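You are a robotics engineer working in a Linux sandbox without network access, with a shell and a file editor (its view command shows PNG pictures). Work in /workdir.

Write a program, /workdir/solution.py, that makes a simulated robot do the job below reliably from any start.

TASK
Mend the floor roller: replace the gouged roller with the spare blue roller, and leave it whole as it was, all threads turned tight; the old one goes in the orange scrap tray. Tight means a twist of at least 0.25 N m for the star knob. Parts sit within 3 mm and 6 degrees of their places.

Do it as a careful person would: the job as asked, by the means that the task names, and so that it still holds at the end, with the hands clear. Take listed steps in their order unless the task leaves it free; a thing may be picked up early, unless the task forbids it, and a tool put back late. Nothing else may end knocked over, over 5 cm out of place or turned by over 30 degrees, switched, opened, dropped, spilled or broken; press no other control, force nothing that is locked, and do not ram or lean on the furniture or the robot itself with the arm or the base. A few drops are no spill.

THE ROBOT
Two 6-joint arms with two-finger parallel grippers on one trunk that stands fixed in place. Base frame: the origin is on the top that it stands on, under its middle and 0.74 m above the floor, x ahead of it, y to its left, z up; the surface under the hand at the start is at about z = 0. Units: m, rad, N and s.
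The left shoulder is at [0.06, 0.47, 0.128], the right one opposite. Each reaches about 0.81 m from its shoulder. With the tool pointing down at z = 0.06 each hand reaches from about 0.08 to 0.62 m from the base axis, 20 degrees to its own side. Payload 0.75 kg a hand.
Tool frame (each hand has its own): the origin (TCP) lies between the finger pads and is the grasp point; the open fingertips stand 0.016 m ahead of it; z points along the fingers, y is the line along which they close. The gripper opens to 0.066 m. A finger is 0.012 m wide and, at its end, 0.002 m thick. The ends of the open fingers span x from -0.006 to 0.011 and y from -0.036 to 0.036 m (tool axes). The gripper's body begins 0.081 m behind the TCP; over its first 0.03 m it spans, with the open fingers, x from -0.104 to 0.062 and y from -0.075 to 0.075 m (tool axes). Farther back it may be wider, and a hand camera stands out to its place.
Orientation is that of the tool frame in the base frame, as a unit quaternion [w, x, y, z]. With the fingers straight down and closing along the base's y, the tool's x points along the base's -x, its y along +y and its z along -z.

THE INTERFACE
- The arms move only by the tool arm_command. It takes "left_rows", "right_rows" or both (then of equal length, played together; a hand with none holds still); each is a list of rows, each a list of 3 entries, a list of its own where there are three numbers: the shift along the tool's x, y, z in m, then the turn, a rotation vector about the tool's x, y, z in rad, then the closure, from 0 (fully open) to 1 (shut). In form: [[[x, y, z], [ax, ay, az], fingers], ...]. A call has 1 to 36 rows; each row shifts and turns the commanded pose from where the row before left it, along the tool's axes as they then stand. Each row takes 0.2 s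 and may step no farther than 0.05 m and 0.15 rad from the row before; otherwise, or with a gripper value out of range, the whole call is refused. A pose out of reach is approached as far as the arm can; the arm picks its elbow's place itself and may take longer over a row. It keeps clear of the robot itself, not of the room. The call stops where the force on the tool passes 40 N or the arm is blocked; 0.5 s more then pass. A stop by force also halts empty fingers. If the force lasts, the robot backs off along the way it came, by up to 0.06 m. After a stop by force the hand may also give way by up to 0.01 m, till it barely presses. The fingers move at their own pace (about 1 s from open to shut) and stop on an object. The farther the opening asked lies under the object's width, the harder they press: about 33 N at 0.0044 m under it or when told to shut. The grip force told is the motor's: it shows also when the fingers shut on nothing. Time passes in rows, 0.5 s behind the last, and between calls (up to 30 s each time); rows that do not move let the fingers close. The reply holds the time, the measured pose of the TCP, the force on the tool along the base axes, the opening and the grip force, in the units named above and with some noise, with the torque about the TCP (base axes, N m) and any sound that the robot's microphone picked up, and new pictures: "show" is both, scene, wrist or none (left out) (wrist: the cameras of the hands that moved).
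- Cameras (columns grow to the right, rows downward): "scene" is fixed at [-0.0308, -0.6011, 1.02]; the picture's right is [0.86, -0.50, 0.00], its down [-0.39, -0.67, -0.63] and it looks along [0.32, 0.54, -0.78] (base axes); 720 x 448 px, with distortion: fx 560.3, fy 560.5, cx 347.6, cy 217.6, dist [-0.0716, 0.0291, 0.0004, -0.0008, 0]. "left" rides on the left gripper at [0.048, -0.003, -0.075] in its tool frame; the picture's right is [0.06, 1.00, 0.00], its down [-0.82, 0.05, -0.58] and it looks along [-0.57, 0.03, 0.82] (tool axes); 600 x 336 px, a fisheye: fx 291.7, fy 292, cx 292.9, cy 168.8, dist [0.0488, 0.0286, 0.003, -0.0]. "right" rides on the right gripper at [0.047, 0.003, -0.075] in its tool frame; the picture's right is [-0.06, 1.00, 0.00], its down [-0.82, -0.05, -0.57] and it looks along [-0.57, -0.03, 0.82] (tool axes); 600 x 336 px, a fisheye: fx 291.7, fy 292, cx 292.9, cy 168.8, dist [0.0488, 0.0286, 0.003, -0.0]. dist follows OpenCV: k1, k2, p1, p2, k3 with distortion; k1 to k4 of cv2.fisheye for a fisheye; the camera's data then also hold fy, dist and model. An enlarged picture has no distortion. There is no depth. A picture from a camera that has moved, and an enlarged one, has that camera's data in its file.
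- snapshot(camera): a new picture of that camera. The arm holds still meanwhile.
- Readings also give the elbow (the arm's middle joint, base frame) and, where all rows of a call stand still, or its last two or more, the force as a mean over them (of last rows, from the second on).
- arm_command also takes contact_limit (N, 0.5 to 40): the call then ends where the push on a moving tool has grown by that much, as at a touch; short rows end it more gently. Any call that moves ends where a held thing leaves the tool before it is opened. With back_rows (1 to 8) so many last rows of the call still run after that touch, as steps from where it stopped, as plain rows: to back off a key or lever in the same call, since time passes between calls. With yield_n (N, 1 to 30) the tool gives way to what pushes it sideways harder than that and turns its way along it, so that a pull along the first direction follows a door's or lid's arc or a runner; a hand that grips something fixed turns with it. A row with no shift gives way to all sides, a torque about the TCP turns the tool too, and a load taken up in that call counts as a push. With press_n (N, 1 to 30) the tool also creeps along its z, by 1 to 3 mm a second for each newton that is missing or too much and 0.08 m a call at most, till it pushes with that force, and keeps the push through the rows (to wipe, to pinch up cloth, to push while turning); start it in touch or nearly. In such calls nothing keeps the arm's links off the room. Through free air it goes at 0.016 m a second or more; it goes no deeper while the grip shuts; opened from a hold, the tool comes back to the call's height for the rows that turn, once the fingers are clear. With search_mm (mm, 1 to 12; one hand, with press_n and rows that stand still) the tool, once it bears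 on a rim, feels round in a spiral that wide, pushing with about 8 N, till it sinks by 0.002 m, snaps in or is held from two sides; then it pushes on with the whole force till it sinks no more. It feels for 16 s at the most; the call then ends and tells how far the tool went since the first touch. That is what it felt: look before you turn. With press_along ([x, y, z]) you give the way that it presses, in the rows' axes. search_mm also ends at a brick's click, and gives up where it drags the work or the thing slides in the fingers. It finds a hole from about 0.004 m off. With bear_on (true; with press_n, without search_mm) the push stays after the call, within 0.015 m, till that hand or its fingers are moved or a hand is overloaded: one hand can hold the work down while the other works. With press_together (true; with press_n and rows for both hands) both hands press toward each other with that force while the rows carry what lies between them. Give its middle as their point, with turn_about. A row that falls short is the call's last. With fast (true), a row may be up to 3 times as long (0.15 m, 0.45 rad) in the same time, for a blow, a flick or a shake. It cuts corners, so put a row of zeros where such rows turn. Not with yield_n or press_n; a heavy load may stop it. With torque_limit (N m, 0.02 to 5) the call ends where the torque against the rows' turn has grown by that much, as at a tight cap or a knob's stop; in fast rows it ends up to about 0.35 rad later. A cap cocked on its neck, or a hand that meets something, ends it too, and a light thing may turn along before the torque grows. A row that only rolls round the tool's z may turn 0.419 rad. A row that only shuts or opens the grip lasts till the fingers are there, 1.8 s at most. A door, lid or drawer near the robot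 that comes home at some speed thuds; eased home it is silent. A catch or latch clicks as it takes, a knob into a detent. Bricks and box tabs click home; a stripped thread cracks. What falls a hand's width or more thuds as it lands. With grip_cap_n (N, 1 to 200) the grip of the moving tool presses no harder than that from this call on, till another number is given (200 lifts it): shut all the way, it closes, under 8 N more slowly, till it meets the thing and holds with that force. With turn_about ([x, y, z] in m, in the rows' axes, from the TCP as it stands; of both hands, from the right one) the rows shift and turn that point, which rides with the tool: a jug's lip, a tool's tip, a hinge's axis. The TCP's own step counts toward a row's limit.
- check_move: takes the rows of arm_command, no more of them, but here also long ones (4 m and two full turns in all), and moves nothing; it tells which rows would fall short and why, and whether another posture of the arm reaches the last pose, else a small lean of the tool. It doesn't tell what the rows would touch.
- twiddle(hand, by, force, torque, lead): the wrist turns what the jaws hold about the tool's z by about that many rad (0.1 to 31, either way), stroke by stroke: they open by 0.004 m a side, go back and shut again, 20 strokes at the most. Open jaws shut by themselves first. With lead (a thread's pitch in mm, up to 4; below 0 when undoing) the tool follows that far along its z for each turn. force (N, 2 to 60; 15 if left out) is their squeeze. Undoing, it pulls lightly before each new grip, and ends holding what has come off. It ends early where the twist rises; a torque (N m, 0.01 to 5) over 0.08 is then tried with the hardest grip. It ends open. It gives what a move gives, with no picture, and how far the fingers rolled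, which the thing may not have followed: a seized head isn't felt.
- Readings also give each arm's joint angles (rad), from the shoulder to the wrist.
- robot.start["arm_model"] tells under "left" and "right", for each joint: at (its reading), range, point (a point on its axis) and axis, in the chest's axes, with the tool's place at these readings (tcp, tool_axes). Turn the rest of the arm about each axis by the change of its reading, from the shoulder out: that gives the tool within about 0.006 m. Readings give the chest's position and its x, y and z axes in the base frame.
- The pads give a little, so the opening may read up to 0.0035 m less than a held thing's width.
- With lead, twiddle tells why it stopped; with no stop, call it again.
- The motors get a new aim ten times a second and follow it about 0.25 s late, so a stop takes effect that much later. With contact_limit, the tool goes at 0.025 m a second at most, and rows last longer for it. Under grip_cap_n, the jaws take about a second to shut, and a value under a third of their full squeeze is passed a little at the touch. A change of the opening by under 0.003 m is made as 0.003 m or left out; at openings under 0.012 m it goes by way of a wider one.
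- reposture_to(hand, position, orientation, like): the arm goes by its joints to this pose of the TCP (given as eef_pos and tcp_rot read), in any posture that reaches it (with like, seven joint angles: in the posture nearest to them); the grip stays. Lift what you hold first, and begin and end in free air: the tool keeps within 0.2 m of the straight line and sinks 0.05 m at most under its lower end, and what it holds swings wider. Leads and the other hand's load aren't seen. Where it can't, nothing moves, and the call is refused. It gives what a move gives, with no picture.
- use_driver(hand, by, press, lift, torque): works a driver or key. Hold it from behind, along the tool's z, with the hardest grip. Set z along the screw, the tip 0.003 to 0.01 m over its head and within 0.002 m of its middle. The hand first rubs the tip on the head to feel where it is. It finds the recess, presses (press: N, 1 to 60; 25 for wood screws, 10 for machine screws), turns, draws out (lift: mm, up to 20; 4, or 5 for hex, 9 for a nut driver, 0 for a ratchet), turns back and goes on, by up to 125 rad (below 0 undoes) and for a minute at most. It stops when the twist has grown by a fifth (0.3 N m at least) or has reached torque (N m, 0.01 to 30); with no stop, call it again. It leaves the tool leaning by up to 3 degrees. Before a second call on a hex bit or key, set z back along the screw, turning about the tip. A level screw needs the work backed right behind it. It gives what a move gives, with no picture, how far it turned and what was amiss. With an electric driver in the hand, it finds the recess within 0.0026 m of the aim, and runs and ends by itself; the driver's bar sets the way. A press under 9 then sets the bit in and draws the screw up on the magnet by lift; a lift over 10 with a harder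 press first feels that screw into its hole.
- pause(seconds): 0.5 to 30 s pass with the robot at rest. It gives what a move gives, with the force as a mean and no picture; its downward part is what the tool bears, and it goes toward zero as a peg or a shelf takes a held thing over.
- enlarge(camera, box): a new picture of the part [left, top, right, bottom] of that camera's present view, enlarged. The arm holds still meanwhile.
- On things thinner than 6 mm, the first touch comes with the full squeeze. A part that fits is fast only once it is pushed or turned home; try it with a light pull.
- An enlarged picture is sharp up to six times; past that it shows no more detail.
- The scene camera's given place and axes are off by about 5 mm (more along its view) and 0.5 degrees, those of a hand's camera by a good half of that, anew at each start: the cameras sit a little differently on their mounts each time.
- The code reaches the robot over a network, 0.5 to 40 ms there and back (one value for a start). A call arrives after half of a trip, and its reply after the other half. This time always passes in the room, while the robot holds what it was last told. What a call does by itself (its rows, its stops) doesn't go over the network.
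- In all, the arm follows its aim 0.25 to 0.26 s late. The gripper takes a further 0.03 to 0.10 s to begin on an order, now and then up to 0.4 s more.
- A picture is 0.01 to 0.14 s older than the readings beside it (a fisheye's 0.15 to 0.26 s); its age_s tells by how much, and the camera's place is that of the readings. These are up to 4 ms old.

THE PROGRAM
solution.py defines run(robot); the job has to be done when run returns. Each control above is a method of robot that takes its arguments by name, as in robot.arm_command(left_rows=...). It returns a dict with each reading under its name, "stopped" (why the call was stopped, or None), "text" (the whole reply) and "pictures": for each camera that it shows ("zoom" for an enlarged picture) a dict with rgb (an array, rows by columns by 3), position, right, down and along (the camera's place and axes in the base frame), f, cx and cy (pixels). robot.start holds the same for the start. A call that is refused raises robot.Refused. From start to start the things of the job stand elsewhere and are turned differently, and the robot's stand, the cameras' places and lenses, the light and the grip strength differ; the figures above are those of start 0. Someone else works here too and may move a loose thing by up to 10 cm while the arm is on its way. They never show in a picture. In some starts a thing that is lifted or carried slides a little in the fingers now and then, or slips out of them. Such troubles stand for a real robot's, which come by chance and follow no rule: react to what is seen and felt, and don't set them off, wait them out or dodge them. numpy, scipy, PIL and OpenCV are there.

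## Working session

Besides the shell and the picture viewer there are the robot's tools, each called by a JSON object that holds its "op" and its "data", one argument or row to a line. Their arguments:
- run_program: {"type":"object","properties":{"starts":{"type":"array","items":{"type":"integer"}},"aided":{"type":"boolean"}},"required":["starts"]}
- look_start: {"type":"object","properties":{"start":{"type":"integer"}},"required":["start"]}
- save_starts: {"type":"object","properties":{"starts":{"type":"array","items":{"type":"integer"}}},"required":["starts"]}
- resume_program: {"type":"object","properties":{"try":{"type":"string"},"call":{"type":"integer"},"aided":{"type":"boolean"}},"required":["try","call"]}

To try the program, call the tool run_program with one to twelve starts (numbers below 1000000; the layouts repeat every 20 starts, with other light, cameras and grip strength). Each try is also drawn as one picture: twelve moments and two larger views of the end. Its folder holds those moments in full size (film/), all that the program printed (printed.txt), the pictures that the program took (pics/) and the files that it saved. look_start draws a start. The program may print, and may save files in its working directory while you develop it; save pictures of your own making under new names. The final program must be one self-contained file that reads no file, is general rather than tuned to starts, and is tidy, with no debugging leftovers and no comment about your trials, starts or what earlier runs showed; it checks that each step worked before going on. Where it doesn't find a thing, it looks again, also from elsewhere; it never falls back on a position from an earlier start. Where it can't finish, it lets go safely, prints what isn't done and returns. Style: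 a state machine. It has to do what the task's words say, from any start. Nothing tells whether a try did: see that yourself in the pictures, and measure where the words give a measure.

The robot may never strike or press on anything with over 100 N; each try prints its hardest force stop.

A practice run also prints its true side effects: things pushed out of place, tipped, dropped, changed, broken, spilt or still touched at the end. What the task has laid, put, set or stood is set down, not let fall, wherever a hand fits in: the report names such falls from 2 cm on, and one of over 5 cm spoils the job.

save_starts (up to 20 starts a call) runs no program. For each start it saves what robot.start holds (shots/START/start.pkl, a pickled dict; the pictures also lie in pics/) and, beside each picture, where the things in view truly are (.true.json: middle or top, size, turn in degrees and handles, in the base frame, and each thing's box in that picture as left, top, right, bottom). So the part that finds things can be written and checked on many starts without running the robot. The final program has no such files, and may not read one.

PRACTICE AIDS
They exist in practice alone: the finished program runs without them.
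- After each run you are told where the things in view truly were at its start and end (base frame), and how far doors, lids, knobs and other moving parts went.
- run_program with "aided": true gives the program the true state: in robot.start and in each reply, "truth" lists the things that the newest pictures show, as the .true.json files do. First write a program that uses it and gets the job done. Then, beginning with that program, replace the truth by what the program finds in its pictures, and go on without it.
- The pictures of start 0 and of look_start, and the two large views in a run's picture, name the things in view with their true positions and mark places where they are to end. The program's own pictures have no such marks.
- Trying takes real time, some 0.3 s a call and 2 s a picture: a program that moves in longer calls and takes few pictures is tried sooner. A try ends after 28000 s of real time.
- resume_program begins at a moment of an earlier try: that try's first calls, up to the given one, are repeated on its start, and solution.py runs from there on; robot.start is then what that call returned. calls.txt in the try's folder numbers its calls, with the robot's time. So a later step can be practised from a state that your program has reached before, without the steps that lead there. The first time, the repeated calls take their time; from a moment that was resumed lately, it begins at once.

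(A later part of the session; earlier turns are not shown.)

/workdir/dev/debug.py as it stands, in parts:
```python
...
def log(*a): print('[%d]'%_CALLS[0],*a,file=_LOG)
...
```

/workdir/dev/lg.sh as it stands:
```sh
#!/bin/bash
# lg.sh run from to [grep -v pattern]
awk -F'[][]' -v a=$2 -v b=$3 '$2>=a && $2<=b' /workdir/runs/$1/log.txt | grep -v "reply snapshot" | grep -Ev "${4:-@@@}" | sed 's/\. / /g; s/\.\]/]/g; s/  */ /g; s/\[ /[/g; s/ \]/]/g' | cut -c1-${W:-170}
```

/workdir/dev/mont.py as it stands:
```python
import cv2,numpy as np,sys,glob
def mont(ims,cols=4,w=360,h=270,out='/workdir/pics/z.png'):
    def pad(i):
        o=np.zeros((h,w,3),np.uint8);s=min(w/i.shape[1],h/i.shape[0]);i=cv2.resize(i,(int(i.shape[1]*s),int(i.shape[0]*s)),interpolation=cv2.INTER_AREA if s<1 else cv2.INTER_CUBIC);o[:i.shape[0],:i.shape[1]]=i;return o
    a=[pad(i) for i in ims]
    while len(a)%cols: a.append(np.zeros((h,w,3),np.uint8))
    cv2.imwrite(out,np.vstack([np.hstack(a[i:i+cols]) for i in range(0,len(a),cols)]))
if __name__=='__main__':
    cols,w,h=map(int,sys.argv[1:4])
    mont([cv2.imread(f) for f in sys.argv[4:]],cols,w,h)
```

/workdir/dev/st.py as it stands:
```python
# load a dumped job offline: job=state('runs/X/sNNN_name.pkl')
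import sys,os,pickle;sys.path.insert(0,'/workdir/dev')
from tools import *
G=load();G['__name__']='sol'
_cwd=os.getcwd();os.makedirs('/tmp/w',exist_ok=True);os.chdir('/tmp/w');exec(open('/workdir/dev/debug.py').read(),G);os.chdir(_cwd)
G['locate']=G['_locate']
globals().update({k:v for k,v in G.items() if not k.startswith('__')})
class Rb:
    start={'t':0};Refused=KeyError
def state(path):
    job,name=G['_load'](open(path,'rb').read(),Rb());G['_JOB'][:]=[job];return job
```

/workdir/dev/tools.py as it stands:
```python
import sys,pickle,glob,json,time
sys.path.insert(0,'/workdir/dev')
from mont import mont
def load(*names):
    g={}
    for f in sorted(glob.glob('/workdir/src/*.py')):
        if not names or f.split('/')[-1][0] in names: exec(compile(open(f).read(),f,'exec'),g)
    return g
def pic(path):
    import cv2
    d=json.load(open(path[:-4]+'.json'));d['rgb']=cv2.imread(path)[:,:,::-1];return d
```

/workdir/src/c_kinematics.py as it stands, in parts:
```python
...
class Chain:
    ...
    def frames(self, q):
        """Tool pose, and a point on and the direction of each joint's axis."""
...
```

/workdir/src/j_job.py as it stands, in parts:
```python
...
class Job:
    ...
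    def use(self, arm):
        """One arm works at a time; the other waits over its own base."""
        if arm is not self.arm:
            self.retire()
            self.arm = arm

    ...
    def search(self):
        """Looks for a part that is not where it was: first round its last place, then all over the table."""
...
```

View /workdir/pics/z.png

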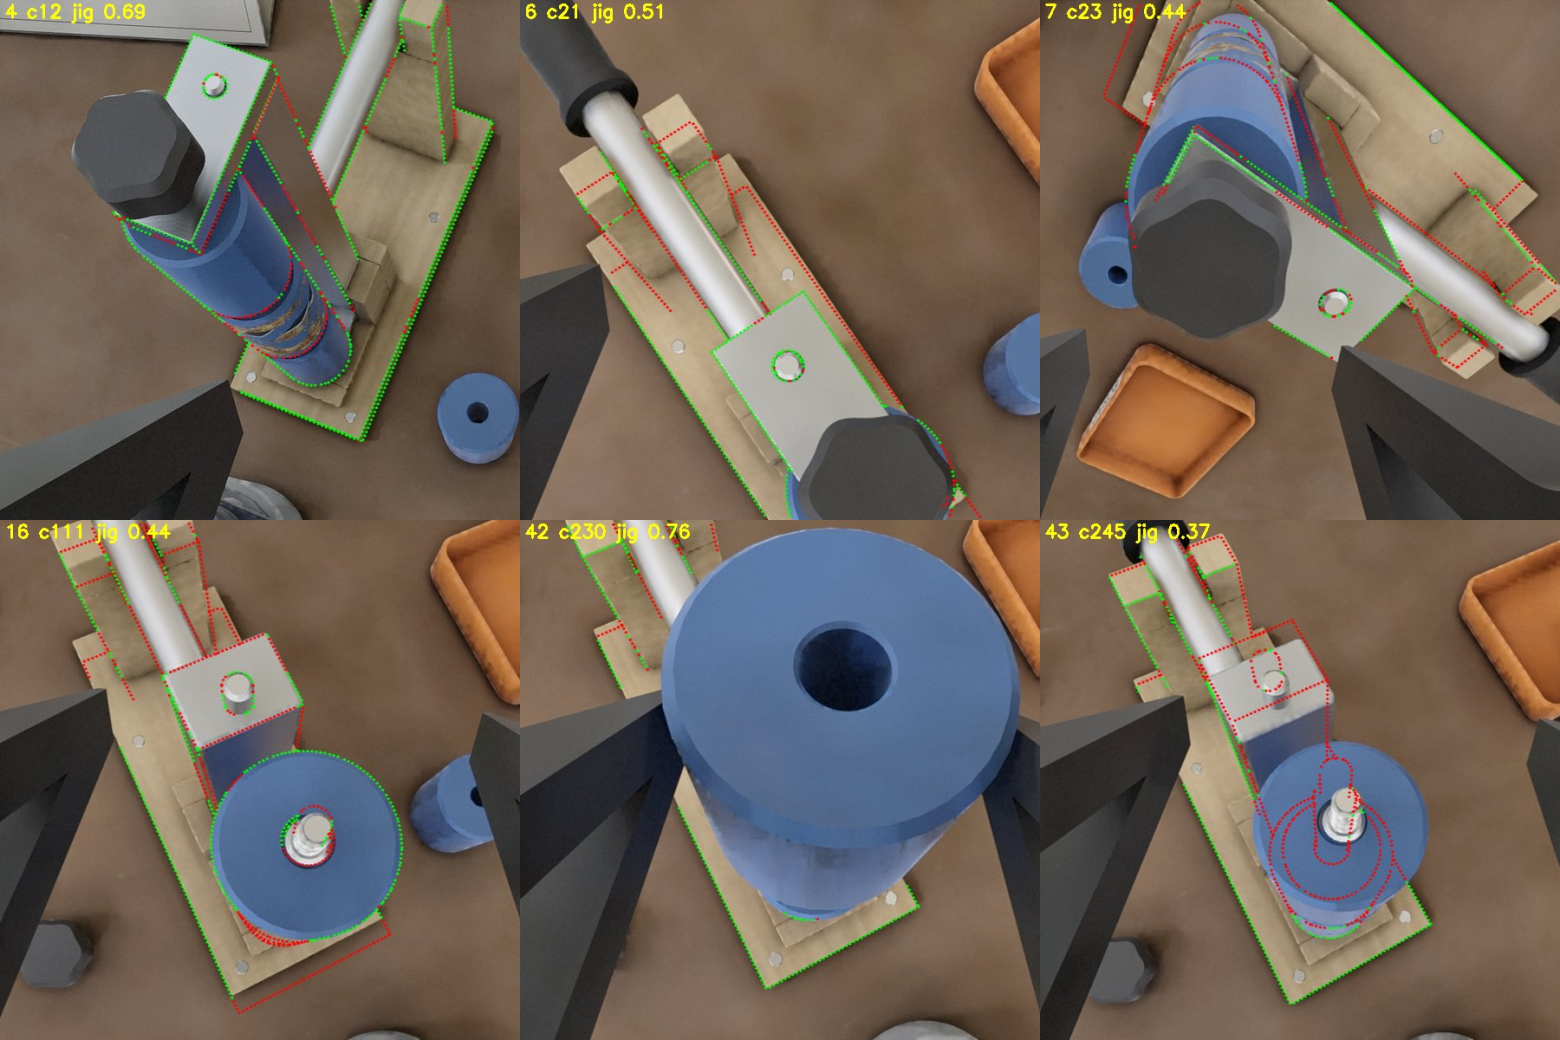

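```bash
cd /workdir && W=175 dev/lg.sh 017_start67 157 180 "==|reply"; W=175 dev/lg.sh 017_start67 194 217 "==|reply"; W=175 dev/lg.sh 017_start62 140 156 "reply"
```

```text
[157] fit 25 ROLLER score 0.72 n 243 moved [1.1 0.2 -0.1] [0.2 0.1 0]
[158] fit 26 jig score 0.95 n 113 moved [0.1 1.4 0.9] [0.1 -0.2 0.1]
[158] hold [1.6 0.1 0.2] [0.2 0.1 0.1]
[159] thread_on r 1 t 336 [293 44 279] miss [-0.3 0.3 -4.5] [-0.7 0.4 0.2] held [-0.6 -0.2 229.4] lead [4 -30 -19 -11 1 4] F [5 26 6] Mz -0.15 t6 0.01 w 47.5 g 31
[160] thread_on r 1 t 337 [293 43 280] miss [-0.7 -0.8 -2.9] [-0.3 0.2 -0.1] held [-0.9 -1.1 231.1] lead [3 -28 -37 -10 5 -2] F [1 2 -7] Mz 0.21 t6 -0.02 w 47.5 g 31
[161] thread_on r 1 t 337 [293 44 283] miss [-0.4 -0 0.3] [0.1 -0 -0.1] held [-0.4 0 234.3] lead [-1 -7 -35 -7 6 -6] F [-2 -14 -9] Mz 0.19 t6 -0.04 w 47.5 g 31
[162] pass_rim r 4 t 339 [293 46 272] miss [-0.3 1.6 -1] [0.2 0.2 -0.1] held [-0.5 1.8 223] lead [-1 -34 -11 -12 -2 -3] F [3 22 4] Mz -0.16 t6 -0.01 w 47.5 g 31
[163] pass_rim r 2 t 340 [293 46 261] miss [-0.3 2.4 -1.6] [0.1 0.2 -0.1] held [-0.5 2.4 211.4] lead [-1 -38 -6 -13 -3 -1] F [3 24 5] Mz -0.19 t6 -0.00 w 47.5 g 31
[164] pass_rim r 3 t 341 [294 46 259] miss [-0.1 1.7 5.3] [0.9 -0.3 -0.1] held [0.2 2.4 210.4] lead [-1 -28 -5 -6 -1 -4] F [3 21 8] Mz -0.18 t6 -0.00 w 47.5 g 31
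[165] pass_rim r 15 t 344 [292 45 259] miss [-1.7 1.1 5.3] [0.5 0.2 0] held [-1.9 1.5 210.3] lead [-3 -28 -1 -15 -9 5] F [3 18 4] Mz -0.18 t6 0.01 w 47.5 g 30
[166] pass_rim r 15 t 348 [293 46 259] miss [-1 1.9 5.3] [0.4 -0.3 0.1] held [-0.8 2.3 210.3] lead [-4 -31 0 -6 -7 5] F [3 21 7] Mz -0.19 t6 -0.01 w 47.5 g 31
[167] pass_rim r 15 t 351 [293 46 259] miss [-1.1 2.3 5.4] [0.6 -0.4 0.4] held [-0.8 2.9 210.5] lead [-4 -27 -7 -5 2 2] F [2 20 7] Mz -0.22 t6 0.03 w 47.5 g 30
[167] !! Setback('the spare roller does not go over the axle')
[168] lift r 4 t 353 [293 45 298] miss [0 -1.3 3.7] [0.7 -0.2 -0.1] held [-0.6 2.3 248.7] lead [-0 4 -44 -0 13 -14] F [-3 -20 -10] Mz 0.15 t6 -0.01 w 47.5 g 30
[169] travel r 7 t 355 [292 45 290] miss [-1.6 0.8 -1.5] [-0.5 0.3 0.4] held [-1.9 0.5 240.5] lead [-2 -27 -18 -14 -2 6] F [4 26 6] Mz -0.19 t6 -0.01 w 47.1 g 29
[170] fit 27 ROLLER score 0.72 n 213 moved [1.4 0.1 -5.4] [0.2 -2.6 0]
[171] fit 28 jig score 0.95 n 147 moved [0.1 0 0.1] [-0 -0.1 -0]
[171] hold [3 0.3 -5.2] [0.4 -2.5 0.1]
[172] thread_on r 1 t 356 [295 42 294] miss [0.4 -2.1 4.6] [0.3 -0.4 -0.1] held [0.8 -1.8 238.7] lead [-1 7 -42 1 8 -7] F [-4 -20 -11] Mz 0.2 t6 0.02 w 47.1 g 30
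[173] thread_on r 1 t 357 [294 45 290] miss [-0.1 0.6 1.4] [0.2 0 -0.1] held [-0.1 0.8 235.4] lead [2 -1 -30 -2 4 -6] F [-3 -21 -11] Mz 0.17 t6 -0.01 w 47.1 g 28
[174] thread_on r 1 t 358 [294 45 288] miss [-0.8 0.6 -1.5] [-0.3 0.2 0] held [-1 0.4 232.5] lead [2 -5 -13 -5 -1 -3] F [2 6 5] Mz 0.02 t6 0.02 w 47.1 g 29
[175] thread_on r 1 t 359 [295 46 291] miss [0.5 1.1 2] [0.3 -0 0.2] held [0.6 1.3 236] lead [-0 -26 -23 -7 2 3] F [0 1 -5] Mz -0.17 t6 0.04 w 47.1 g 29
[176] pass_rim r 5 t 360 [295 45 273] miss [0.6 0.7 -6] [-0.7 0.2 0.2] held [0.4 0.1 218] lead [1 -31 -19 -10 4 2] F [5 26 6] Mz -0.18 t6 -0.00 w 47.1 g 29
[177] pass_rim r 5 t 362 [295 46 254] miss [0.6 1.7 -6.2] [-0.6 0.2 -0] held [0.4 1.1 198.8] lead [3 -37 -9 -9 0 -0] F [3 24 4] Mz -0.16 t6 0.02 w 47.1 g 29
[178] thread_on r 11 t 364 [296 46 143] miss [1 1.3 -0.7] [-0.4 0.2 -0.1] held [0.8 0.8 88.3] lead [5 -10 5 -16 -8 13] F [0 1 4] Mz -0.25 t6 -0.02 w 47.1 g 29
[179] thread_on r 2 t 366 [296 46 140] miss [0.9 1.3 1.2] [-0.4 -0 0.2] held [0.9 1 85.2] lead [4 -30 3 -12 -6 15] F [1 15 2] Mz -0.26 t6 -0.00 w 47.1 g 29
[180] release r 2 t 367 [296 46 142] miss [0.1 -0 1.5] [-0 -0 -0.1] lead [3 -24 -8 -9 -3 2] F [-2 -8 -3] Mz 0.21 t6 -0.02 w 66.1 g 0
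[194] fit 32 SPACER score 0.71 n 195 moved [0.2 0.1 -0.1] [0.2 -0.4 0]
[195] fit 33 jig score 0.72 n 362 moved [-0 0.1 -0.8] [-0 -0.2 -0.2]
[195] hold [1.1 0.1 -0.7] [0.3 -0.8 0.2]
[196] thread_on l 2 t 396 [302 47 255] miss [-0.6 1.1 -0.5] [0.2 0.1 0.1] held [-0.7 1.2 233.5] lead [-4 -27 -3 -1 -5 3] F [5 -14 5] Mz 0.06 t6 0.01 w 36.5 g 30
[197] thread_on l 1 t 397 [302 47 254] miss [-0.2 0.6 -0.8] [-0 -0 -0] held [-0.3 0.5 233.2] lead [-3 -7 -25 -1 2 2] F [-3 5 -4] Mz 0.06 t6 0.00 w 36.5 g 31
[198] thread_on l 1 t 398 [302 47 255] miss [-0.1 0.4 -0.6] [0.1 0.1 0.1] held [-0.1 0.4 233.4] lead [-3 -9 -23 -1 0 2] F [-4 8 -4] Mz 0.02 t6 -0.02 w 36.5 g 31
[199] pass_rim l 4 t 399 [303 45 244] miss [0.5 -0.7 -0.7] [-0 0 -0] held [0.5 -0.7 223.3] lead [-2 -30 -3 -2 -2 4] F [6 -15 6] Mz 0.08 t6 0.05 w 36.5 g 31
[200] pass_rim l 2 t 400 [303 45 234] miss [0.8 -1.4 -0] [-0.1 -0 0.2] held [0.8 -1.4 213] lead [0 -33 4 -3 -5 -0] F [6 -13 4] Mz 0.05 t6 0.03 w 36.5 g 31
[201] pass_rim l 3 t 401 [303 46 229] miss [0.3 0 3] [-0.6 -0.3 0] held [0.4 -0.2 208] lead [1 -20 -6 -3 3 2] F [4 -10 4] Mz 0.06 t6 0.01 w 36.5 g 30
[202] pass_rim l 15 t 405 [303 46 230] miss [0.7 -0.4 3.8] [-0.5 -0.2 0.1] held [0.8 -0.5 208.8] lead [-3 -5 -17 -4 -3 1] F [-6 11 -4] Mz 0.11 t6 0.03 w 36.5 g 31
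[203] pass_rim l 15 t 408 [303 45 230] miss [0.3 -0.8 3.3] [-0.4 -0.2 0.2] held [0.3 -0.9 208.4] lead [-4 -7 -15 -0 -5 -3] F [-5 11 -4] Mz 0.06 t6 0.02 w 36.5 g 31
[204] pass_rim l 15 t 412 [303 46 231] miss [0.9 0.2 4.5] [-0.6 -0.2 0.2] held [1 -0 209.5] lead [-2 -3 -17 -1 -3 -1] F [-5 11 -6] Mz 0.02 t6 0.01 w 36.5 g 31
[204] !! Setback('the spacer does not go over the axle')
[205] lift l 4 t 413 [304 47 271] miss [1 1.1 4.6] [-0.7 -0.2 0.1] held [2 0.8 249.6] lead [2 -0 -21 -4 6 2] F [-6 12 -6] Mz -0.06 t6 -0.02 w 36.5 g 30
[206] travel l 7 t 416 [304 47 263] miss [1.5 0.5 -0.2] [0.1 0.2 0.1] held [1.5 0.5 241.8] lead [4 -28 2 -5 -7 6] F [7 -15 6] Mz 0.03 t6 0.02 w 36.5 g 31
[207] fit 34 SPACER score 0.69 n 188 moved [-0.6 0 0.1] [0.8 5.8 0]
[208] fit 35 jig score 0.71 n 383 moved [0.1 0 -0.2] [-0.1 -0.1 0]
[208] hold [0.6 0.1 -0.6] [1 5.1 0.2]
[209] thread_on l 2 t 417 [301 47 255] miss [-0.6 0.3 -0.1] [-0.2 0.4 -0.5] held [-0.7 0.2 233.9] lead [6 -22 -6 -16 1 15] F [5 -14 5] Mz 0.03 t6 0.03 w 36.5 g 31
[210] thread_on l 1 t 418 [302 47 257] miss [0.6 0.5 1.8] [-0.3 -0.4 0.1] held [0.8 0.5 235.9] lead [4 1 -24 -5 9 7] F [-4 12 -6] Mz -0.15 t6 -0.02 w 36.5 g 31
[211] thread_on l 1 t 419 [302 47 254] miss [0.8 0.4 -1.2] [0.2 0.1 0.2] held [0.8 0.5 232.8] lead [6 -4 -3 -6 4 7] F [-0 2 1] Mz -0.08 t6 -0.02 w 36.5 g 31
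[212] thread_on l 1 t 420 [300 46 255] miss [-1 -1 0.4] [-0.1 -0.1 0.2] held [-0.9 -1 234.4] lead [1 -25 -20 -3 2 -0] F [1 -4 -1] Mz 0.06 t6 0.03 w 36.5 g 31
[213] pass_rim l 4 t 421 [302 47 244] miss [0.8 0.5 -1.4] [0.2 -0.1 0.2] held [0.8 0.6 222.6] lead [-1 -26 -5 -2 0 2] F [4 -14 5] Mz 0.12 t6 0.00 w 36.5 g 30
[214] pass_rim l 2 t 422 [301 48 232] miss [0.1 0.8 -1.6] [0.1 0.2 0.6] held [0.1 0.9 211.4] lead [-1 -25 -5 -5 -2 -2] F [6 -15 3] Mz 0.12 t6 0.06 w 36.5 g 31
[215] pass_rim l 3 t 423 [301 47 224] miss [-0.1 -0.3 -1.6] [-0.2 0.1 0.3] held [-0.2 -0.3 203.4] lead [3 -24 -8 -8 5 -2] F [5 -14 4] Mz 0.13 t6 0.07 w 36.5 g 30
[216] thread_on l 6 t 425 [301 47 168] miss [-0.4 -0 0.2] [0 0 0.4] held [-0.4 0 147.2] lead [1 -4 -1 -6 -4 0] F [2 -1 5] Mz 0.11 t6 0.05 w 36.5 g 30
[217] thread_on l 2 t 426 [302 46 165] miss [0.2 -0.7 2.2] [-0.2 -0.3 0.1] held [0.3 -0.7 144.2] lead [-3 -2 1 -3 -1 -0] F [0 -4 10] Mz 0.16 t6 0.09 w 36.5 g 31
[140] travel l 6 t 292 [343 -13 118] miss [0.5 0.1 0.5] [0.3 0.1 -0.2] lead [-2 -36 -1 -2 0 6] F [5 -17 -2] Mz -0.2 t6 -0.02 w 66.0 g 0
[141] fit 22 ROLLER score 0.83 n 175 moved [-5.4 -0.1 -0.1] [-0.1 0.2 -0]
[142] travel l 1 t 294 [338 -15 117] miss [0.6 0.1 -0.2] [-0.2 0.3 -0.1] lead [3 -10 -23 -2 6 4] F [-2 10 -1] Mz 0.03 t6 -0.04 w 66.0 g 0
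[143] fit 23 ROLLER score 0.77 n 273 moved [0 0 -0.6] [0.1 0.2 0]
[143] == grasp spare roller -> axle left t 294 cpu 13
[144] grasp l 6 t 296 [337 -16 59] miss [-0.5 -0.8 3.6] [-0.3 0.2 0.1] lead [2 -8 6 -10 -8 9] F [2 -3 4] Mz 0.2 t6 -0.03 w 66.0 g 0
[145] grasp l 1 t 296 [337 -15 54] miss [0.1 -0.4 -1.6] [0 -0.1 -0.2] lead [-3 -11 -2 -4 1 3] F [-2 6 2] Mz -0.12 t6 0.01 w 66.0 g 0
[146] grasp l 1 t 297 [337 -13 52] miss [-0.5 2 -3.4] [0.5 0.1 -0.1] lead [-2 -35 -10 -3 3 2] F [6 -20 -4] Mz 0.21 t6 0.02 w 66.0 g 0
[147] grasp l 2 t 298 [339 -17 51] miss [1.4 -1.9 3.7] [-0.6 -0.1 -0.1] lead [-1 -7 -15 -7 -1 8] F [-5 16 2] Mz 0.22 t6 -0.02 w 66.0 g 0
[147] !! Setback('the fingers do not get round the spare roller')
[147] == recover spare roller -> axle left t 298 cpu 13
[148] recover l 5 t 299 [340 -18 92] miss [1.2 -1.9 1] [-0.3 -0.4 0] lead [-1 -40 -9 3 1 -1] F [0 -1 -6] Mz -0.17 t6 0.03 w 66.0 g 0
[148] == plan spare roller -> axle left t 299 cpu 13
[148] take [0.345 -0.0119 -0.0007] 20 put [0 0 0.086] 20 left
[148] == find spare roller -> axle left t 299 cpu 13
[149] travel l 6 t 302 [338 -15 117] miss [0.2 -0.7 0.3] [-0.4 -0 0.1] lead [2 -11 -2 -3 -4 1] F [1 -7 3] Mz 0.2 t6 0.03 w 66.0 g 0
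[150] fit 24 ROLLER score 0.81 n 206 moved [-0.1 0.2 0.2] [0.1 0.2 -0]
[150] == grasp spare roller -> axle left t 302 cpu 13
[151] grasp l 6 t 304 [338 -15 58] miss [0.4 -0.5 2.7] [-0.5 -0 -0.4] lead [3 -0 -13 -7 7 3] F [1 -4 4] Mz 0.21 t6 -0.00 w 66.0 g 0
[152] grasp l 1 t 304 [337 -15 56] miss [-0.6 -0.3 0.7] [-0.1 -0.2 0.1] lead [0 -5 -23 1 4 -4] F [-5 18 1] Mz -0.17 t6 0.02 w 66.0 g 0
[153] grasp l 3 t 306 [336 -14 48] miss [-0.9 0.1 0.2] [-0 -0.1 -0] lead [-4 -3 -11 1 1 -1] F [0 -3 4] Mz 0.21 t6 -0.01 w 66.0 g 0
[154] grasp l 1 t 307 [337 -14 47] lead [-3 -3 -12 1 2 -1] F [-2 8 5] Mz -0.12 t6 0.03 w 48.8 g 30
[154] hold [0.3 -0 0] [-0 0.1 0]
[154] == lift spare roller -> axle left t 307 cpu 13
[155] lift l 4 t 308 [336 -14 72] miss [-0.5 0.7 -5.8] [0.5 0.2 0.2] held [45.2 -109.3 23.7] lead [-2 -42 -23 -2 3 -6] F [2 -1 -7] Mz -0.22 t6 0.03 w 48.8 g 30
[155] == bring spare roller -> axle left t 308 cpu 13
[156] travel l 21 t 314 [289 97 295] miss [-2 0.3 4.7] [-0.6 0 -0.2] held [-2 -0.2 246.7] lead [-1 -29 -2 -4 -3 4] F [2 -14 3] Mz 0.15 t6 0.00 w 48.1 g 28
```

```bash
cd /workdir && cat > /tmp/a.py <<'E'
import sys;sys.path.insert(0,'dev')
from st import *
rows=[]
for s in (60,62,63,65,67,69,71,72,73,75,78):
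    seen=set()
    stop=min([int(l[1:l.index(']')]) for l in open('runs/017_start%d/log.txt'%s) if 'stopped in' in l]+[999])
    for f in sorted(glob.glob('runs/017_start%d/s*.pkl'%s)):
        n=int(f.split('/')[-1][1:4]);name=f.split('_',2)[-1][:-4]
        if n>=stop or name not in('plan','grasp','bring','thread_on'): continue
        j=state(f)
        for a in j.site.arms:
            key=tuple(a.q.round(5))
            if key in seen: continue
            seen.add(key)
            T,P,A=a.chain.frames(a.q)
            rows.append(dict(s=s,n=n,name=name,arm=a.name,q=a.q,lead=a.aim-a.q,way=a.way,load=a.load.kind.height if a.load else 0,T=T,P=P,A=A,bias=a.bias,band=a.band))
pickle.dump(rows,open('/tmp/leads.pkl','wb'));print(len(rows))
E
python3 /tmp/a.py; cat > /tmp/b.py <<'E'
import pickle,numpy as np,matplotlib;matplotlib.use('Agg');import matplotlib.pyplot as plt
R=pickle.load(open('/tmp/leads.pkl','rb'))
fig,ax=plt.subplots(2,3,figsize=(15,8))
for j in range(6):
    a=ax.flat[j]
    for r in R:
        p=(r['P'][3]+r['T'][:3,3])/2 if j>2 else r['P'][3]*.75+r['T'][:3,3]*.25
        m=np.cross(p-r['P'][j],[0,0,-1])@r['A'][j] if j else np.hypot(*(r['P'][3]-r['P'][0])[:2])
        if r['way'][j]: a.plot(m,r['lead'][j]*1e3,'x' if r['load']>.05 else '.',color='r' if r['way'][j]>0 else 'b',ms=4)
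    a.set_title('joint %d'%(j+1));a.grid()
plt.tight_layout();plt.savefig('/workdir/pics/z.png',dpi=90)
E
python3 /tmp/b.py
```

```text
397Traceback (most recent call last):
  File "/tmp/b.py", line 1, in <module>
    import pickle,numpy as np,matplotlib;matplotlib.use('Agg');import matplotlib.pyplot as plt
    ^^^^^^^^^^^^^^^^^^^^^^^^^^^^^^^^^^^^
ModuleNotFoundError: No module named 'matplotlib'
```

View /workdir/pics/z.png

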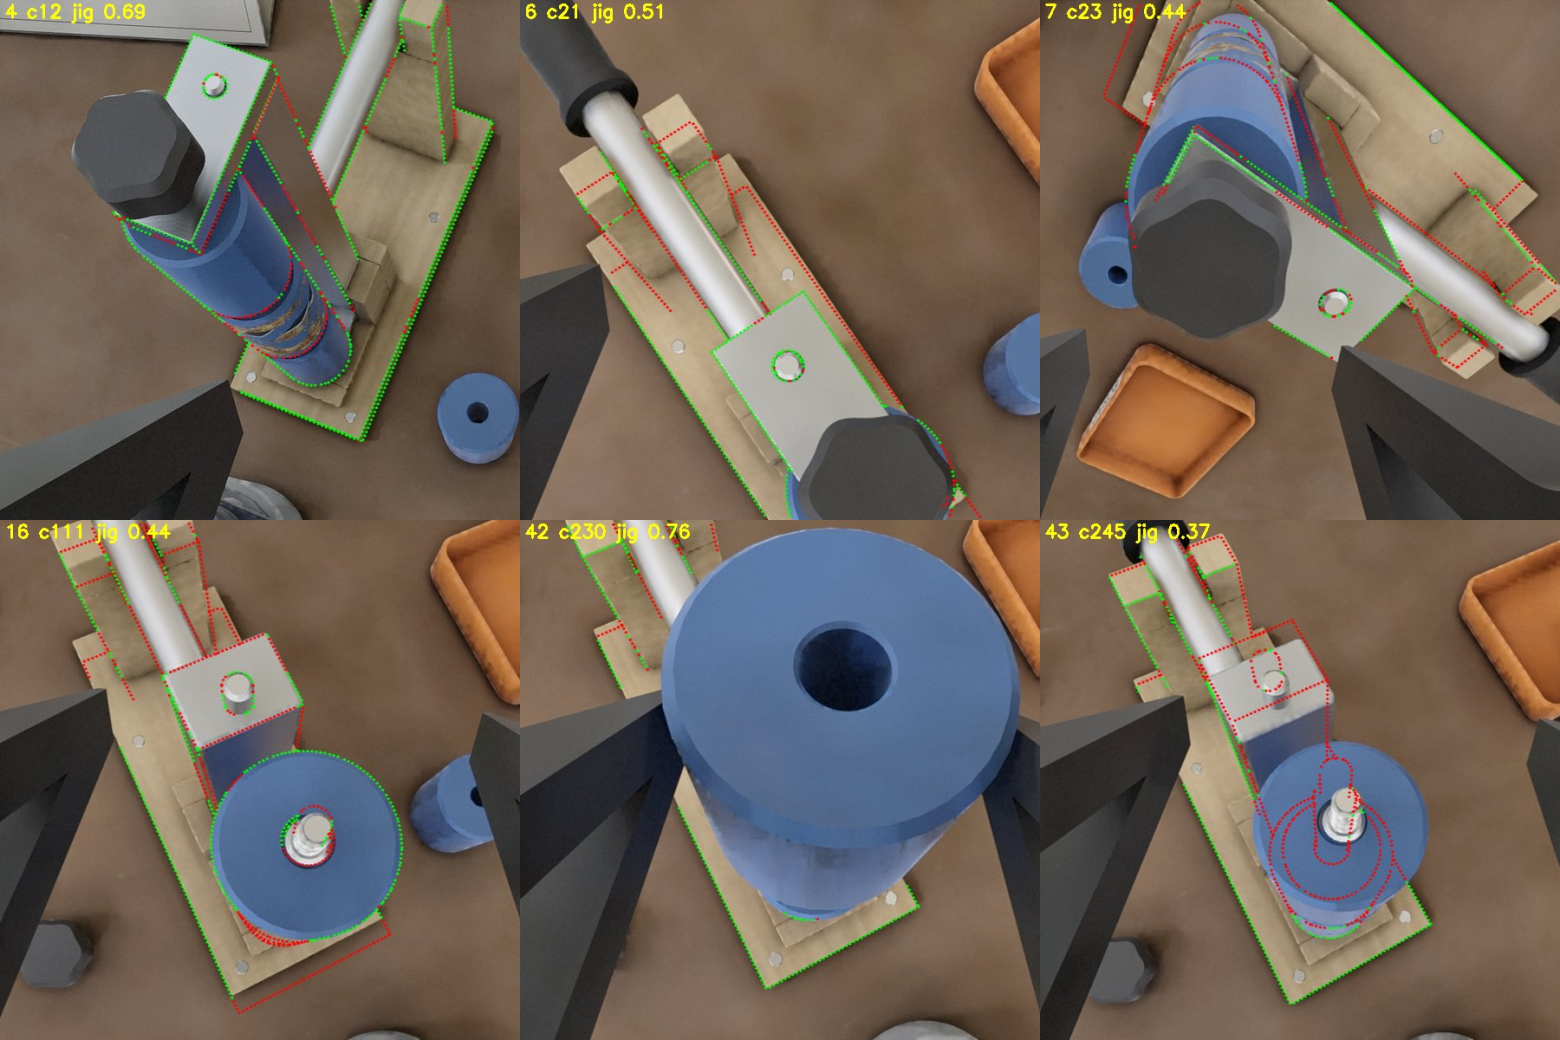

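```bash
cd /workdir && cat > /tmp/b.py <<'E'
import pickle,numpy as np
np.set_printoptions(suppress=True,precision=1,linewidth=200)
R=pickle.load(open('/tmp/leads.pkl','rb'))
def arm(r,p,j): return np.cross(p-r['P'][j],[0,0,-1])@r['A'][j]
for j in range(6):
    X=[];y=[];G=[]
    for r in R:
        w=r['way'][j]
        if not w: continue
        e,wr,t=[arm(r,p,j) for p in (r['P'][2],r['P'][3],r['T'][:3,3])]
        m={0:np.hypot(*(r['P'][3]-r['P'][0])[:2]),1:.25*e+.55*wr+.2*t,2:.75*wr+.25*t}.get(j,t)
        L=t*(r['load']>.05)
        X.append([1,m,L,w,w*abs(m),w*abs(L)]);y.append(r['lead'][j]*1e3);G.append((r['s'],r['arm']))
    X=np.array(X);y=np.array(y);c=np.linalg.lstsq(X,y,rcond=None)[0];res=y-X@c
    c0=np.linalg.lstsq(X[:,[0,3]],y,rcond=None)[0]
    print('joint',j+1,len(y),'coef',c,'rms %.1f'%res.std(),'const',c0,'rms %.1f'%(y-X[:,[0,3]]@c0).std(),'m range',X[:,1].min().round(2),X[:,1].max().round(2))
    out=[];rr=[]
    for g in sorted(set(G)):
        k=np.array([x==g for x in G])
        if k.sum()>12:
            d=np.linalg.lstsq(X[k][:,[0,3]],res[k],rcond=None)[0];out.append(d);rr+=list(res[k]-X[k][:,[0,3]]@d)
    print('    per arm bias',np.array(out)[:,0],'band',np.array(out)[:,1],'rms %.1f'%np.std(rr))
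E
python3 /tmp/b.py
```

```text
joint 1 195 coef [-4.3  9.5 -0.   1.5 -1.6  0. ] rms 2.8 const [-0.7  1.3] rms 2.9 m range 0.18 0.55
    per arm bias [ 0.2 -0.9  0.2  0.1  1.5 -0.1  1.2 -0.3  0.2] band [-1.2 -0.3  0.5 -0.4 -0.8 -0.6  0.3  0.4 -0.1] rms 2.6
joint 2 396 coef [  1.8 -53.2  -1.8   4.3  21.8   2.4] rms 4.3 const [-15.   10.6] rms 7.1 m range 0.13 0.53
    per arm bias [-0.6  0.8 -0.  -0.2  2.6  1.6  0.3  0.6 -0.9 -1.4 -0.1 -0.4] band [ 0.5 -0.2  0.1  0.3  1.6 -3.  -1.6  1.  -0.4 -0.4 -0.8  0.3] rms 4.2
joint 3 397 coef [ -0.6 -25.8 -15.1  -1.1  33.7  -5.6] rms 6.7 const [-8.3  8.1] rms 7.1 m range 0.19 0.33
    per arm bias [ 0.1 -2.   0.3  0.6 -4.3 -5.7 -1.4 -2.1  6.   3.4 -0.9  0.9] band [-1.8  0.1 -0.5  0.5 -0.5 -0.6  2.   1.2  0.8 -0.7  0.1  0.1] rms 6.1
joint 4 382 coef [  0.4 -35.3 -20.8   2.    3.5  10.9] rms 6.0 const [-2.2  2.6] rms 6.8 m range -0.12 0.17
    per arm bias [  2.5   2.4   0.9   2.7  -3.1   1.8   0.2   1.6 -10.5   3.5  -1.4   1.3] band [-0.8 -0.9 -0.8 -0.3  0.8  1.1  0.5 -0.2  0.1 -0.7 -1.  -1.2] rms 4.9
joint 5 397 coef [ -1.2 -17.6  10.9   3.6  -0.7  13. ] rms 5.3 const [-1.3  3.6] rms 5.4 m range -0.14 0.08
    per arm bias [-0.3  0.9 -1.6 -0.2  5.2  2.9  1.7  2.4 -6.9 -4.1  1.6  0.5] band [-0.4 -0.1  0.7  0.4  1.4 -0.2  1.  -1.9  0.4 -0.4 -0.  -1.2] rms 4.4
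joint 6 388 coef [-0.2  0.   0.   2.8  0.   0. ] rms 7.0 const [-0.2  2.8] rms 7.0 m range -0.0 0.0
    per arm bias [ 1.9 -0.9 -1.2 -4.8  1.9 -2.1 -5.7 -5.3  5.1 -0.2  4.8  0.4] band [ 0.6 -0.4  0.3  0.7  0.5  2.1  0.1 -2.2 -0.9 -0.9  0.4 -1.7] rms 6.4
```

```bash
cd /workdir && cat > /tmp/c.py <<'E'
import pickle,numpy as np
np.set_printoptions(suppress=True,precision=0,linewidth=200)
R=pickle.load(open('/tmp/leads.pkl','rb'))
for s in (72,75):
  for r in R:
    if r['s']==s and r['arm']=='left': print(s,r['n'],r['name'][:5],int(r['load']*1e3),(r['lead']*1e3-r['way']*[1.3,10.6,8,2.6,3.6,2.8]).round().astype(int),r['way'].astype(int),r['q'].round(1)*10)
E
python3 /tmp/c.py | head -60; head -c 1500 runs/017_start72/calls.txt | tail -c 700
```

```text
72 22 plan 0 [ -4 -14  -9   0  -4  -2] [-1  1 -1  1 -1 -1] [ 15.  -1.  15.  -6.  15. -20.]
72 26 grasp 0 [  0 -18  -2  -3  -3   3] [-1 -1  1  1 -1  1] [11.  0. 14.  1. 15.  1.]
72 71 bring 28 [  1 -19  -5  -5  -8  -5] [ 0  1 -1  0  1  0] [11. -0. 15.  1. 14.  1.]
72 79 plan 0 [ -2  -5  -6  -7 -15   2] [ 0 -1 -1 -1  1  1] [14. -1. 23.  1.  6. -1.]
72 81 grasp 0 [  0 -21   0 -10 -10   0] [-1  1 -1 -1  1 -1] [ 13.   1.  14.  -4.  15. -18.]
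72 86 bring 8 [  4 -17  -1 -13  -9   3] [ 0 -1 -1  1  1 -1] [ 13.   1.  15.  -4.  14. -18.]
72 94 plan 0 [ -2   5  -8 -18  -2  12] [ 0 -1 -1  1  1 -1] [ 15.  -3.  25.  -6.   9. -12.]
72 96 grasp 0 [  2 -16   0 -13  -6  12] [ 1  1 -1 -1  1  1] [ 15.   2.  14.  -8.  17. -13.]
72 102 bring 58 [  2 -20   0 -19  -8   7] [ 0 -1 -1 -1  1 -1] [ 15.   2.  13.  -8.  18. -14.]
72 110 plan 0 [ -3  -7   1 -12  -7   5] [ 0 -1 -1 -1  1 -1] [20.  2. 19. -4. 17. -4.]
72 113 grasp 0 [  1 -15  -3  -9 -13   3] [-1  1  1 -1 -1  1] [12.  0. 17. -2. 12. 10.]
72 119 bring 8 [  3 -19  -3 -12  -9   1] [ 0  1 -1  1  1 -1] [12.  0. 15. -2. 14.  9.]
72 127 plan 0 [ -1 -12  -2  -7 -13   0] [ 0 -1 -1  1  1 -1] [14.  1. 21. -1.  6.  6.]
72 129 grasp 0 [  4 -19   0 -13  -4   8] [ 1  1  1  1 -1  1] [ 15.   2.  16.  -7.  16. -12.]
72 133 bring 58 [  1 -24  -3 -19  -1   5] [ 0  1 -1 -1  1 -1] [ 15.   2.  13.  -8.  18. -14.]
72 142 plan 0 [  0 -30   0 -21  -5   9] [ 0 -1 -1  1  1 -1] [ 14.   7.  11.  -8.  11. -15.]
72 146 grasp 0 [ -3 -13   4   1  -9   1] [-1 -1  1  1  1  1] [-0. -4. 15.  1. 18.  1.]
72 170 grasp 0 [ -1  -7 -11 -14  -4   2] [ 1  1  1 -1 -1  1] [14.  1. 21. -1.  6.  6.]
72 174 bring 8 [ -2 -10  -8 -19  -7  14] [ 0 -1 -1  1  1 -1] [14.  1. 21. -1.  6.  6.]
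72 177 threa 8 [  3 -20  -3  -6  -8   2] [-1 -1  1 -1 -1  1] [12.  0. 15. -2. 14.  9.]
72 190 plan 0 [  3 -15  -6  -9  -9  -1] [ 0 -1 -1  1  1 -1] [12. -0. 17. -2. 12. 10.]
72 192 grasp 0 [ -2 -12   5 -11  -8   6] [ 1  1  1  1 -1  1] [19.  3. 18. -2. 18. -3.]
72 197 bring 58 [  1 -11  -2 -13  -1   3] [ 0 -1 -1 -1  1 -1] [19.  3. 19. -2. 17. -2.]
72 200 threa 58 [  4 -22   1 -17  -9   3] [-1 -1  1  1 -1  1] [ 15.   2.  13.  -8.  18. -14.]
72 213 plan 0 [  3 -20   2 -17  -7  10] [ 0 -1 -1 -1  1 -1] [ 15.   2.  14.  -8.  17. -13.]
72 215 grasp 0 [ -3  -5   2 -22 -17  10] [-1  1  1 -1 -1  1] [ 15.  -3.  25.  -6.   9. -12.]
72 220 bring 8 [ -6   1   0 -28 -10  22] [ 0 -1 -1  1  1 -1] [ 15.  -2.  25.  -6.   8. -11.]
72 223 threa 8 [  3 -22   3 -13 -12   7] [-1 -1  1 -1 -1  1] [ 13.   1.  15.  -4.  14. -17.]
72 234 plan 0 [  3 -15  -7 -13  -6   3] [ 0  1 -1  1  1 -1] [ 13.   1.  14.  -4.  15. -18.]
72 236 grasp 0 [ -2  -7  -8 -17 -11   8] [ 1  1  1  1 -1 -1] [14. -1. 23.  2.  7. -2.]
72 241 bring 28 [ -2  -4  -4  -9 -17  -1] [ 0 -1 -1 -1  1  1] [14. -1. 23.  2.  6. -2.]
72 244 threa 28 [  0 -18  -3  -4 -14  -3] [-1 -1  1 -1 -1  1] [11. -0. 15.  1. 14.  1.]
75 22 plan 0 [  2 -14  -8  -3   2   1] [-1  1 -1  1 -1 -1] [ 14.   1.  13.  -6.  14. -22.]
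75 25 grasp 0 [ -1 -16  -7   0  -1   2] [-1  1 -1  1  1  1] [10.  4.  9.  1. 17. -1.]
75 70 bring 28 [ -4 -18 -13   3   3  -2] [ 0  1 -1  0  1  0] [10.  3. 10.  1. 16. -1.]
75 77 plan 0 [  3 -14  -4   0  -2   6] [ 0 -1 -1  1  1 -1] [13.  1. 20. -1.  8.  4.]
75 79 grasp 0 [ -4 -20   0   1  -6   1] [-1  1 -1 -1  1 -1] [ 12.   4.  10.  -4.  17. -20.]
75 85 bring 8 [ -3 -19   0  -4  -5   4] [ 0  1 -1  1  1 -1] [ 12.   3.  11.  -4.  16. -20.]
75 94 plan 0 [  6 -14  -2   7   1   3] [ 0 -1 -1 -1  1  1] [ 7.  2. 20.  4. 15.  5.]
75 96 grasp 0 [  0 -18 -13  -5   3   4] [ 1 -1  1  1 -1  1] [ 13.   5.  10.  -8.  18. -16.]
75 102 bring 58 [  2 -12 -22  -6   2  -6] [ 0  1 -1 -1  1 -1] [ 13.   5.   9.  -8.  19. -17.]
75 109 plan 0 [ -1 -11  -7  -3   0   0] [ 0 -1 -1  1  1 -1] [20.  1. 21. -7. 15. -9.]
75 112 grasp 0 [  0 -19 -13  -5   6   6] [-1 -1  1 -1 -1  1] [11.  3. 13. -2. 14.  8.]
75 117 bring 8 [ -4 -14 -14   1   2  -5] [ 0  1 -1  1  1 -1] [11.  3. 11. -2. 16.  7.]
75 125 plan 0 [ 6 -7  2 -3 -7 14] [ 0 -1 -1  1  1 -1] [ 5. -2. 24.  0.  6.  0.]
75 128 grasp 0 [ -2 -18 -12  -2   5   0] [ 1  1  1  1 -1  1] [ 13.   5.  12.  -8.  17. -14.]
75 134 bring 58 [ -2  -8 -23  -6   5   1] [ 0  1 -1 -1  1 -1] [ 13.   5.   9.  -8.  19. -17.]
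75 142 plan 0 [ -1 -24 -23   3   2 -13] [ 0 -1 -1  1  1 -1] [ 15.   8.   9.  -8.  11. -19.]
75 148 grasp 0 [ -4 -20 -18 -53   2  60] [ 1  1  1  1 -1 -1] [ 7. -1. 23. 14.  3. 15.]
75 154 bring 58 [  1 -19  -4  -3  -6   3] [ 0 -1 -1 -1 -1  1] [ 7.  0. 23. 20.  3.  9.]
75 158 threa 58 [  2 -23 -13  -7   2   2] [ 1 -1  1  1 -1  1] [ 13.   5.   9.  -8.  19. -17.]
75 171 plan 0 [ -1 -22  -8  -6   1  -2] [ 0 -1 -1  1  1 -1] [ 13.   5.  12.  -8.  17. -14.]
75 174 grasp 0 [  5 -12  -7  -6  -1  14] [-1  1  1 -1 -1  1] [ 5. -2. 24.  0.  7. -0.]
75 180 bring 8 [ 4 -9 -4  0  0  7] [ 0 -1 -1  1  1 -1] [ 5. -1. 24.  0.  6.  0.]
75 183 threa 8 [ -2 -21  -8  -2  -2   9] [ 1 -1  1 -1 -1  1] [11.  3. 11. -2. 16.  7.]
75 196 plan 0 [  1 -14 -15  -4   3   0] [ 0 -1 -1  1  1 -1] [11.  3. 13. -2. 14.  8.]
75 199 grasp 0 [ -3 -13 -15   2   8  -4] [ 1  1  1 -1 -1  1] [20.  1. 21. -7. 15. -9.]
75 204 bring 58 [ -3 -13  -9  -4   7   0] [ 0 -1 -1  1  1 -1] [20.  2. 21. -7. 14. -8.]
75 207 threa 58 [  3 -21 -14  -8   3   3] [-1 -1  1  1 -1  1] [ 13.   4.  11.  -8.  17. -17.]
75 218 plan 0 [  1 -12 -22  -6   4  -2] [ 0 -1 -1  1  1 -1] [ 13.   3.  12.  -8.  16. -17.]
mand
40 84.5 s arm_command
41 87.5 s arm_command
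42 90.4 s arm_command
43 93.4 s arm_command
44 96.3 s arm_command
45 99.3 s arm_command
46 102.2 s arm_command
47 105.3 s arm_command
48 108.2 s arm_command
49 111.2 s arm_command
50 114.0 s arm_command
51 116.9 s arm_command
52 119.8 s arm_command
53 122.8 s arm_command
54 125.5 s arm_command
55 128.5 s arm_command
56 131.2 s arm_command
57 134.2 s arm_command
58 136.9 s arm_command
59 139.9 s arm_command
60 142.6 s arm_command
61 145.6 s arm_command
62 148.5 s arm_command
63 151.5 s arm_command
64 154.4 s arm_command
65 157.4 s arm_command
66 160.1 s arm_command
67 163.1 s arm_command
68 165.8 s arm_command
69 166.8 s arm_command
70 168.9 s 
```

```bash
cd /workdir && cat > dev/ins.py <<'E'
import sys,re,glob
for d in sorted(glob.glob('/workdir/runs/%s_start*'%sys.argv[1])):
    L=open(d+'/log.txt').read().split('\n');out=[];cur=None
    for l in L:
        m=re.search(r'== (\w+) (.*) -> (\w+) (\w+)',l)
        if m:
            if cur and cur[1]: out.append('%s %s'%(cur[0],' '.join('%.1f,%.1f'%(h[0],h[1]) for h in cur[1][-1:])+'/%d'%len(cur[1])))
            cur=[m[2].split()[0][:5]+m[4][0].upper(),[]] if m[1]=='thread_on' else None
        elif cur and 'held [' in l: cur[1].append([float(x) for x in re.search(r'held \[(.*?)\]',l)[1].split()])
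    sc=[float(x) for x in re.findall(r'jig score (\S+)','\n'.join(L))][1:]
    print(d[-7:],' | '.join(out),'  jig min %.2f med %.2f'%(min(sc),sorted(sc)[len(sc)//2]))
E
python3 dev/ins.py 017; r=runs/017_start63; python3 dev/mont.py 4 400 400 $r/fit052.jpg $r/fit053.jpg runs/017_start73/fit057.jpg runs/017_start67/fit026.jpg
```

```text
start60 spareL -0.2,-0.6/8 | spaceL -0.8,0.5/7 | outerL -0.4,-0.5/7 | sideL -0.1,-0.2/7 | starL 0.2,-0.2/4   jig min 0.55 med 0.68
start62 spareL 0.7,0.9/9 | spaceL 0.3,0.0/9 | outerL 0.1,-0.4/8 | sideL -0.2,-0.5/7 | starL -0.1,-0.7/2   jig min 0.55 med 0.71
start63 spareR -0.6,0.6/7 | spaceL 0.8,0.1/9 | outerL 1.7,0.4/9 | sideL 0.6,0.0/8 | starL -0.2,-0.6/4   jig min 0.52 med 0.67
start65 spareR -0.3,-0.0/9 | spaceL -0.6,0.1/8 | outerL 0.0,-0.0/9 | sideL -0.0,0.5/8 | starL -0.4,0.1/2   jig min 0.45 med 0.64
start66    jig min 0.62 med 0.76
start67 spareR -0.8,2.9/9 | spareR 0.9,1.0/8 | spaceL 1.0,-0.0/9 | spaceL 0.3,-0.7/9 | outerL 0.2,-0.3/8 | sideL 0.4,-1.1/8 | starL -0.3,-0.2/3   jig min 0.56 med 0.72
start69 spareR -0.9,-0.9/9 | spaceL 0.6,0.3/8 | outerL -0.0,-0.1/9 | sideL 0.5,-0.3/7 | starL -0.5,-0.3/4   jig min 0.52 med 0.68
start71    jig min 0.60 med 0.75
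start72 spareR -0.3,0.6/8 | spaceL -0.4,-0.4/9 | outerL 0.6,-1.2/9 | sideL 0.4,-0.7/7 | starL 0.4,-0.3/3   jig min 0.48 med 0.69
start73 spareR 0.2,-0.3/7 | spaceL 0.2,0.5/8 | outerL 1.1,-0.8/9 | sideL 0.9,-1.2/8 | starL 0.2,-0.2/3   jig min 0.52 med 0.68
start75 spareL -0.6,-1.2/9 | spaceL -0.0,-0.6/9 | outerL -0.1,-0.5/7 | sideL 0.4,-0.2/7 | starL -0.3,0.4/4   jig min 0.48 med 0.69
start78 spareR 0.2,-0.2/8 | spaceL -2.2,-0.1/9 | outerL -8.5,-1.7/12   jig min 0.35 med 0.51
```

View /workdir/pics/z.png

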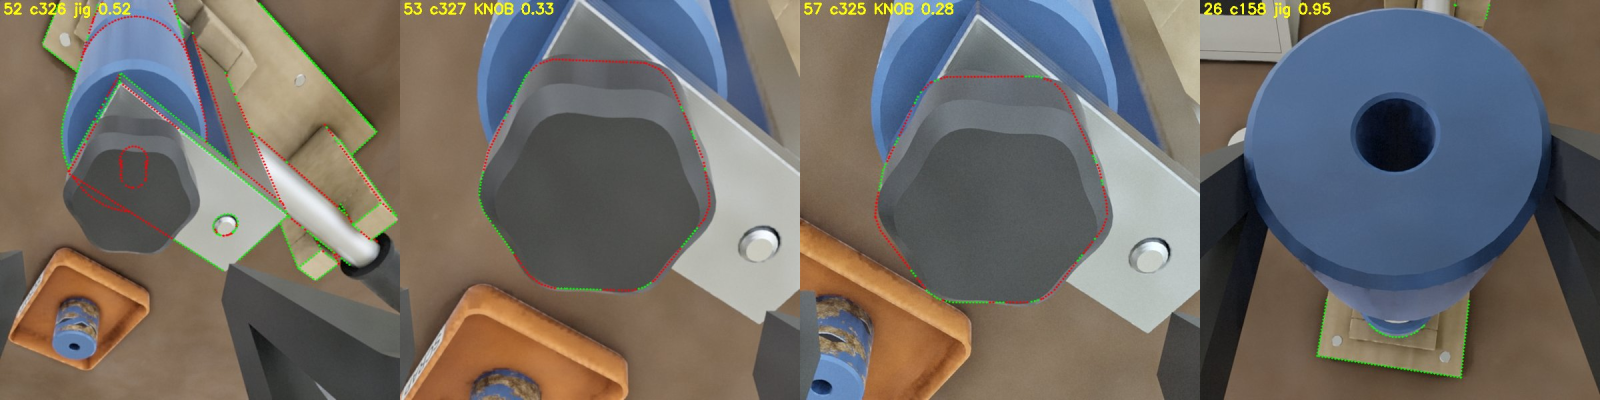

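```bash
cd /workdir && ls runs/017_start78/pics | grep png | head -24 | tr '\n' ' '; ls runs/017_start78/*.pkl | head -30 | sed 's/.*\///' | tr '\n' ' '; grep -n "fit [0-9]* jig" runs/017_start78/log.txt | head -8 | cut -c1-60
```

```text
000_left.png 000_right.png 000_scene.png 003_scene.png 007_right.png 009_right.png 010_zoom.png 013_zoom.png 014_zoom.png 020_left.png 022_left.png 023_zoom.png 026_zoom.png 029_zoom.png 030_zoom.png 032_zoom.png 033_zoom.png 111_zoom.png 118_zoom.png 121_zoom.png 130_zoom.png 137_zoom.png 141_zoom.png 143_zoom.png s021_find.pkl s021_plan.pkl s027_grasp.pkl s083_bring.pkl s091_find.pkl s091_plan.pkl s093_grasp.pkl s099_bring.pkl s108_find.pkl s108_plan.pkl s113_grasp.pkl s119_bring.pkl s131_find.pkl s131_plan.pkl s133_grasp.pkl s139_bring.pkl s146_plan.pkl s147_find.pkl s152_grasp.pkl s156_bring.pkl s165_find.pkl s165_plan.pkl s170_grasp.pkl s174_bring.pkl s177_thread_on.pkl s189_plan.pkl s191_find.pkl s195_grasp.pkl s200_bring.pkl s203_thread_on.pkl 10:[11]    fit 2 jig score 0.45 n 476 moved [ 34.7 116.9  -5
11:[11]    fit 3 jig score 0.67 n 487 moved [-18.  119.7  -2
12:[12]    fit 4 jig score 0.69 n 910 moved [ 1.1 -0.3  0.2]
20:[21]    fit 6 jig score 0.51 n 580 moved [-74.5  14.    4
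26:[23]    fit 7 jig score 0.44 n 886 moved [ 3.7 -8.  -6.3]
30:[26]    fit 9 jig score 0.43 n 882 moved [ 1.3  0.5 -0.5]
109:[93]    fit 13 jig score 0.59 n 638 moved [-0.7  0.8  0.
137:[111]    fit 16 jig score 0.44 n 762 moved [-3.4 -0.2  1
```

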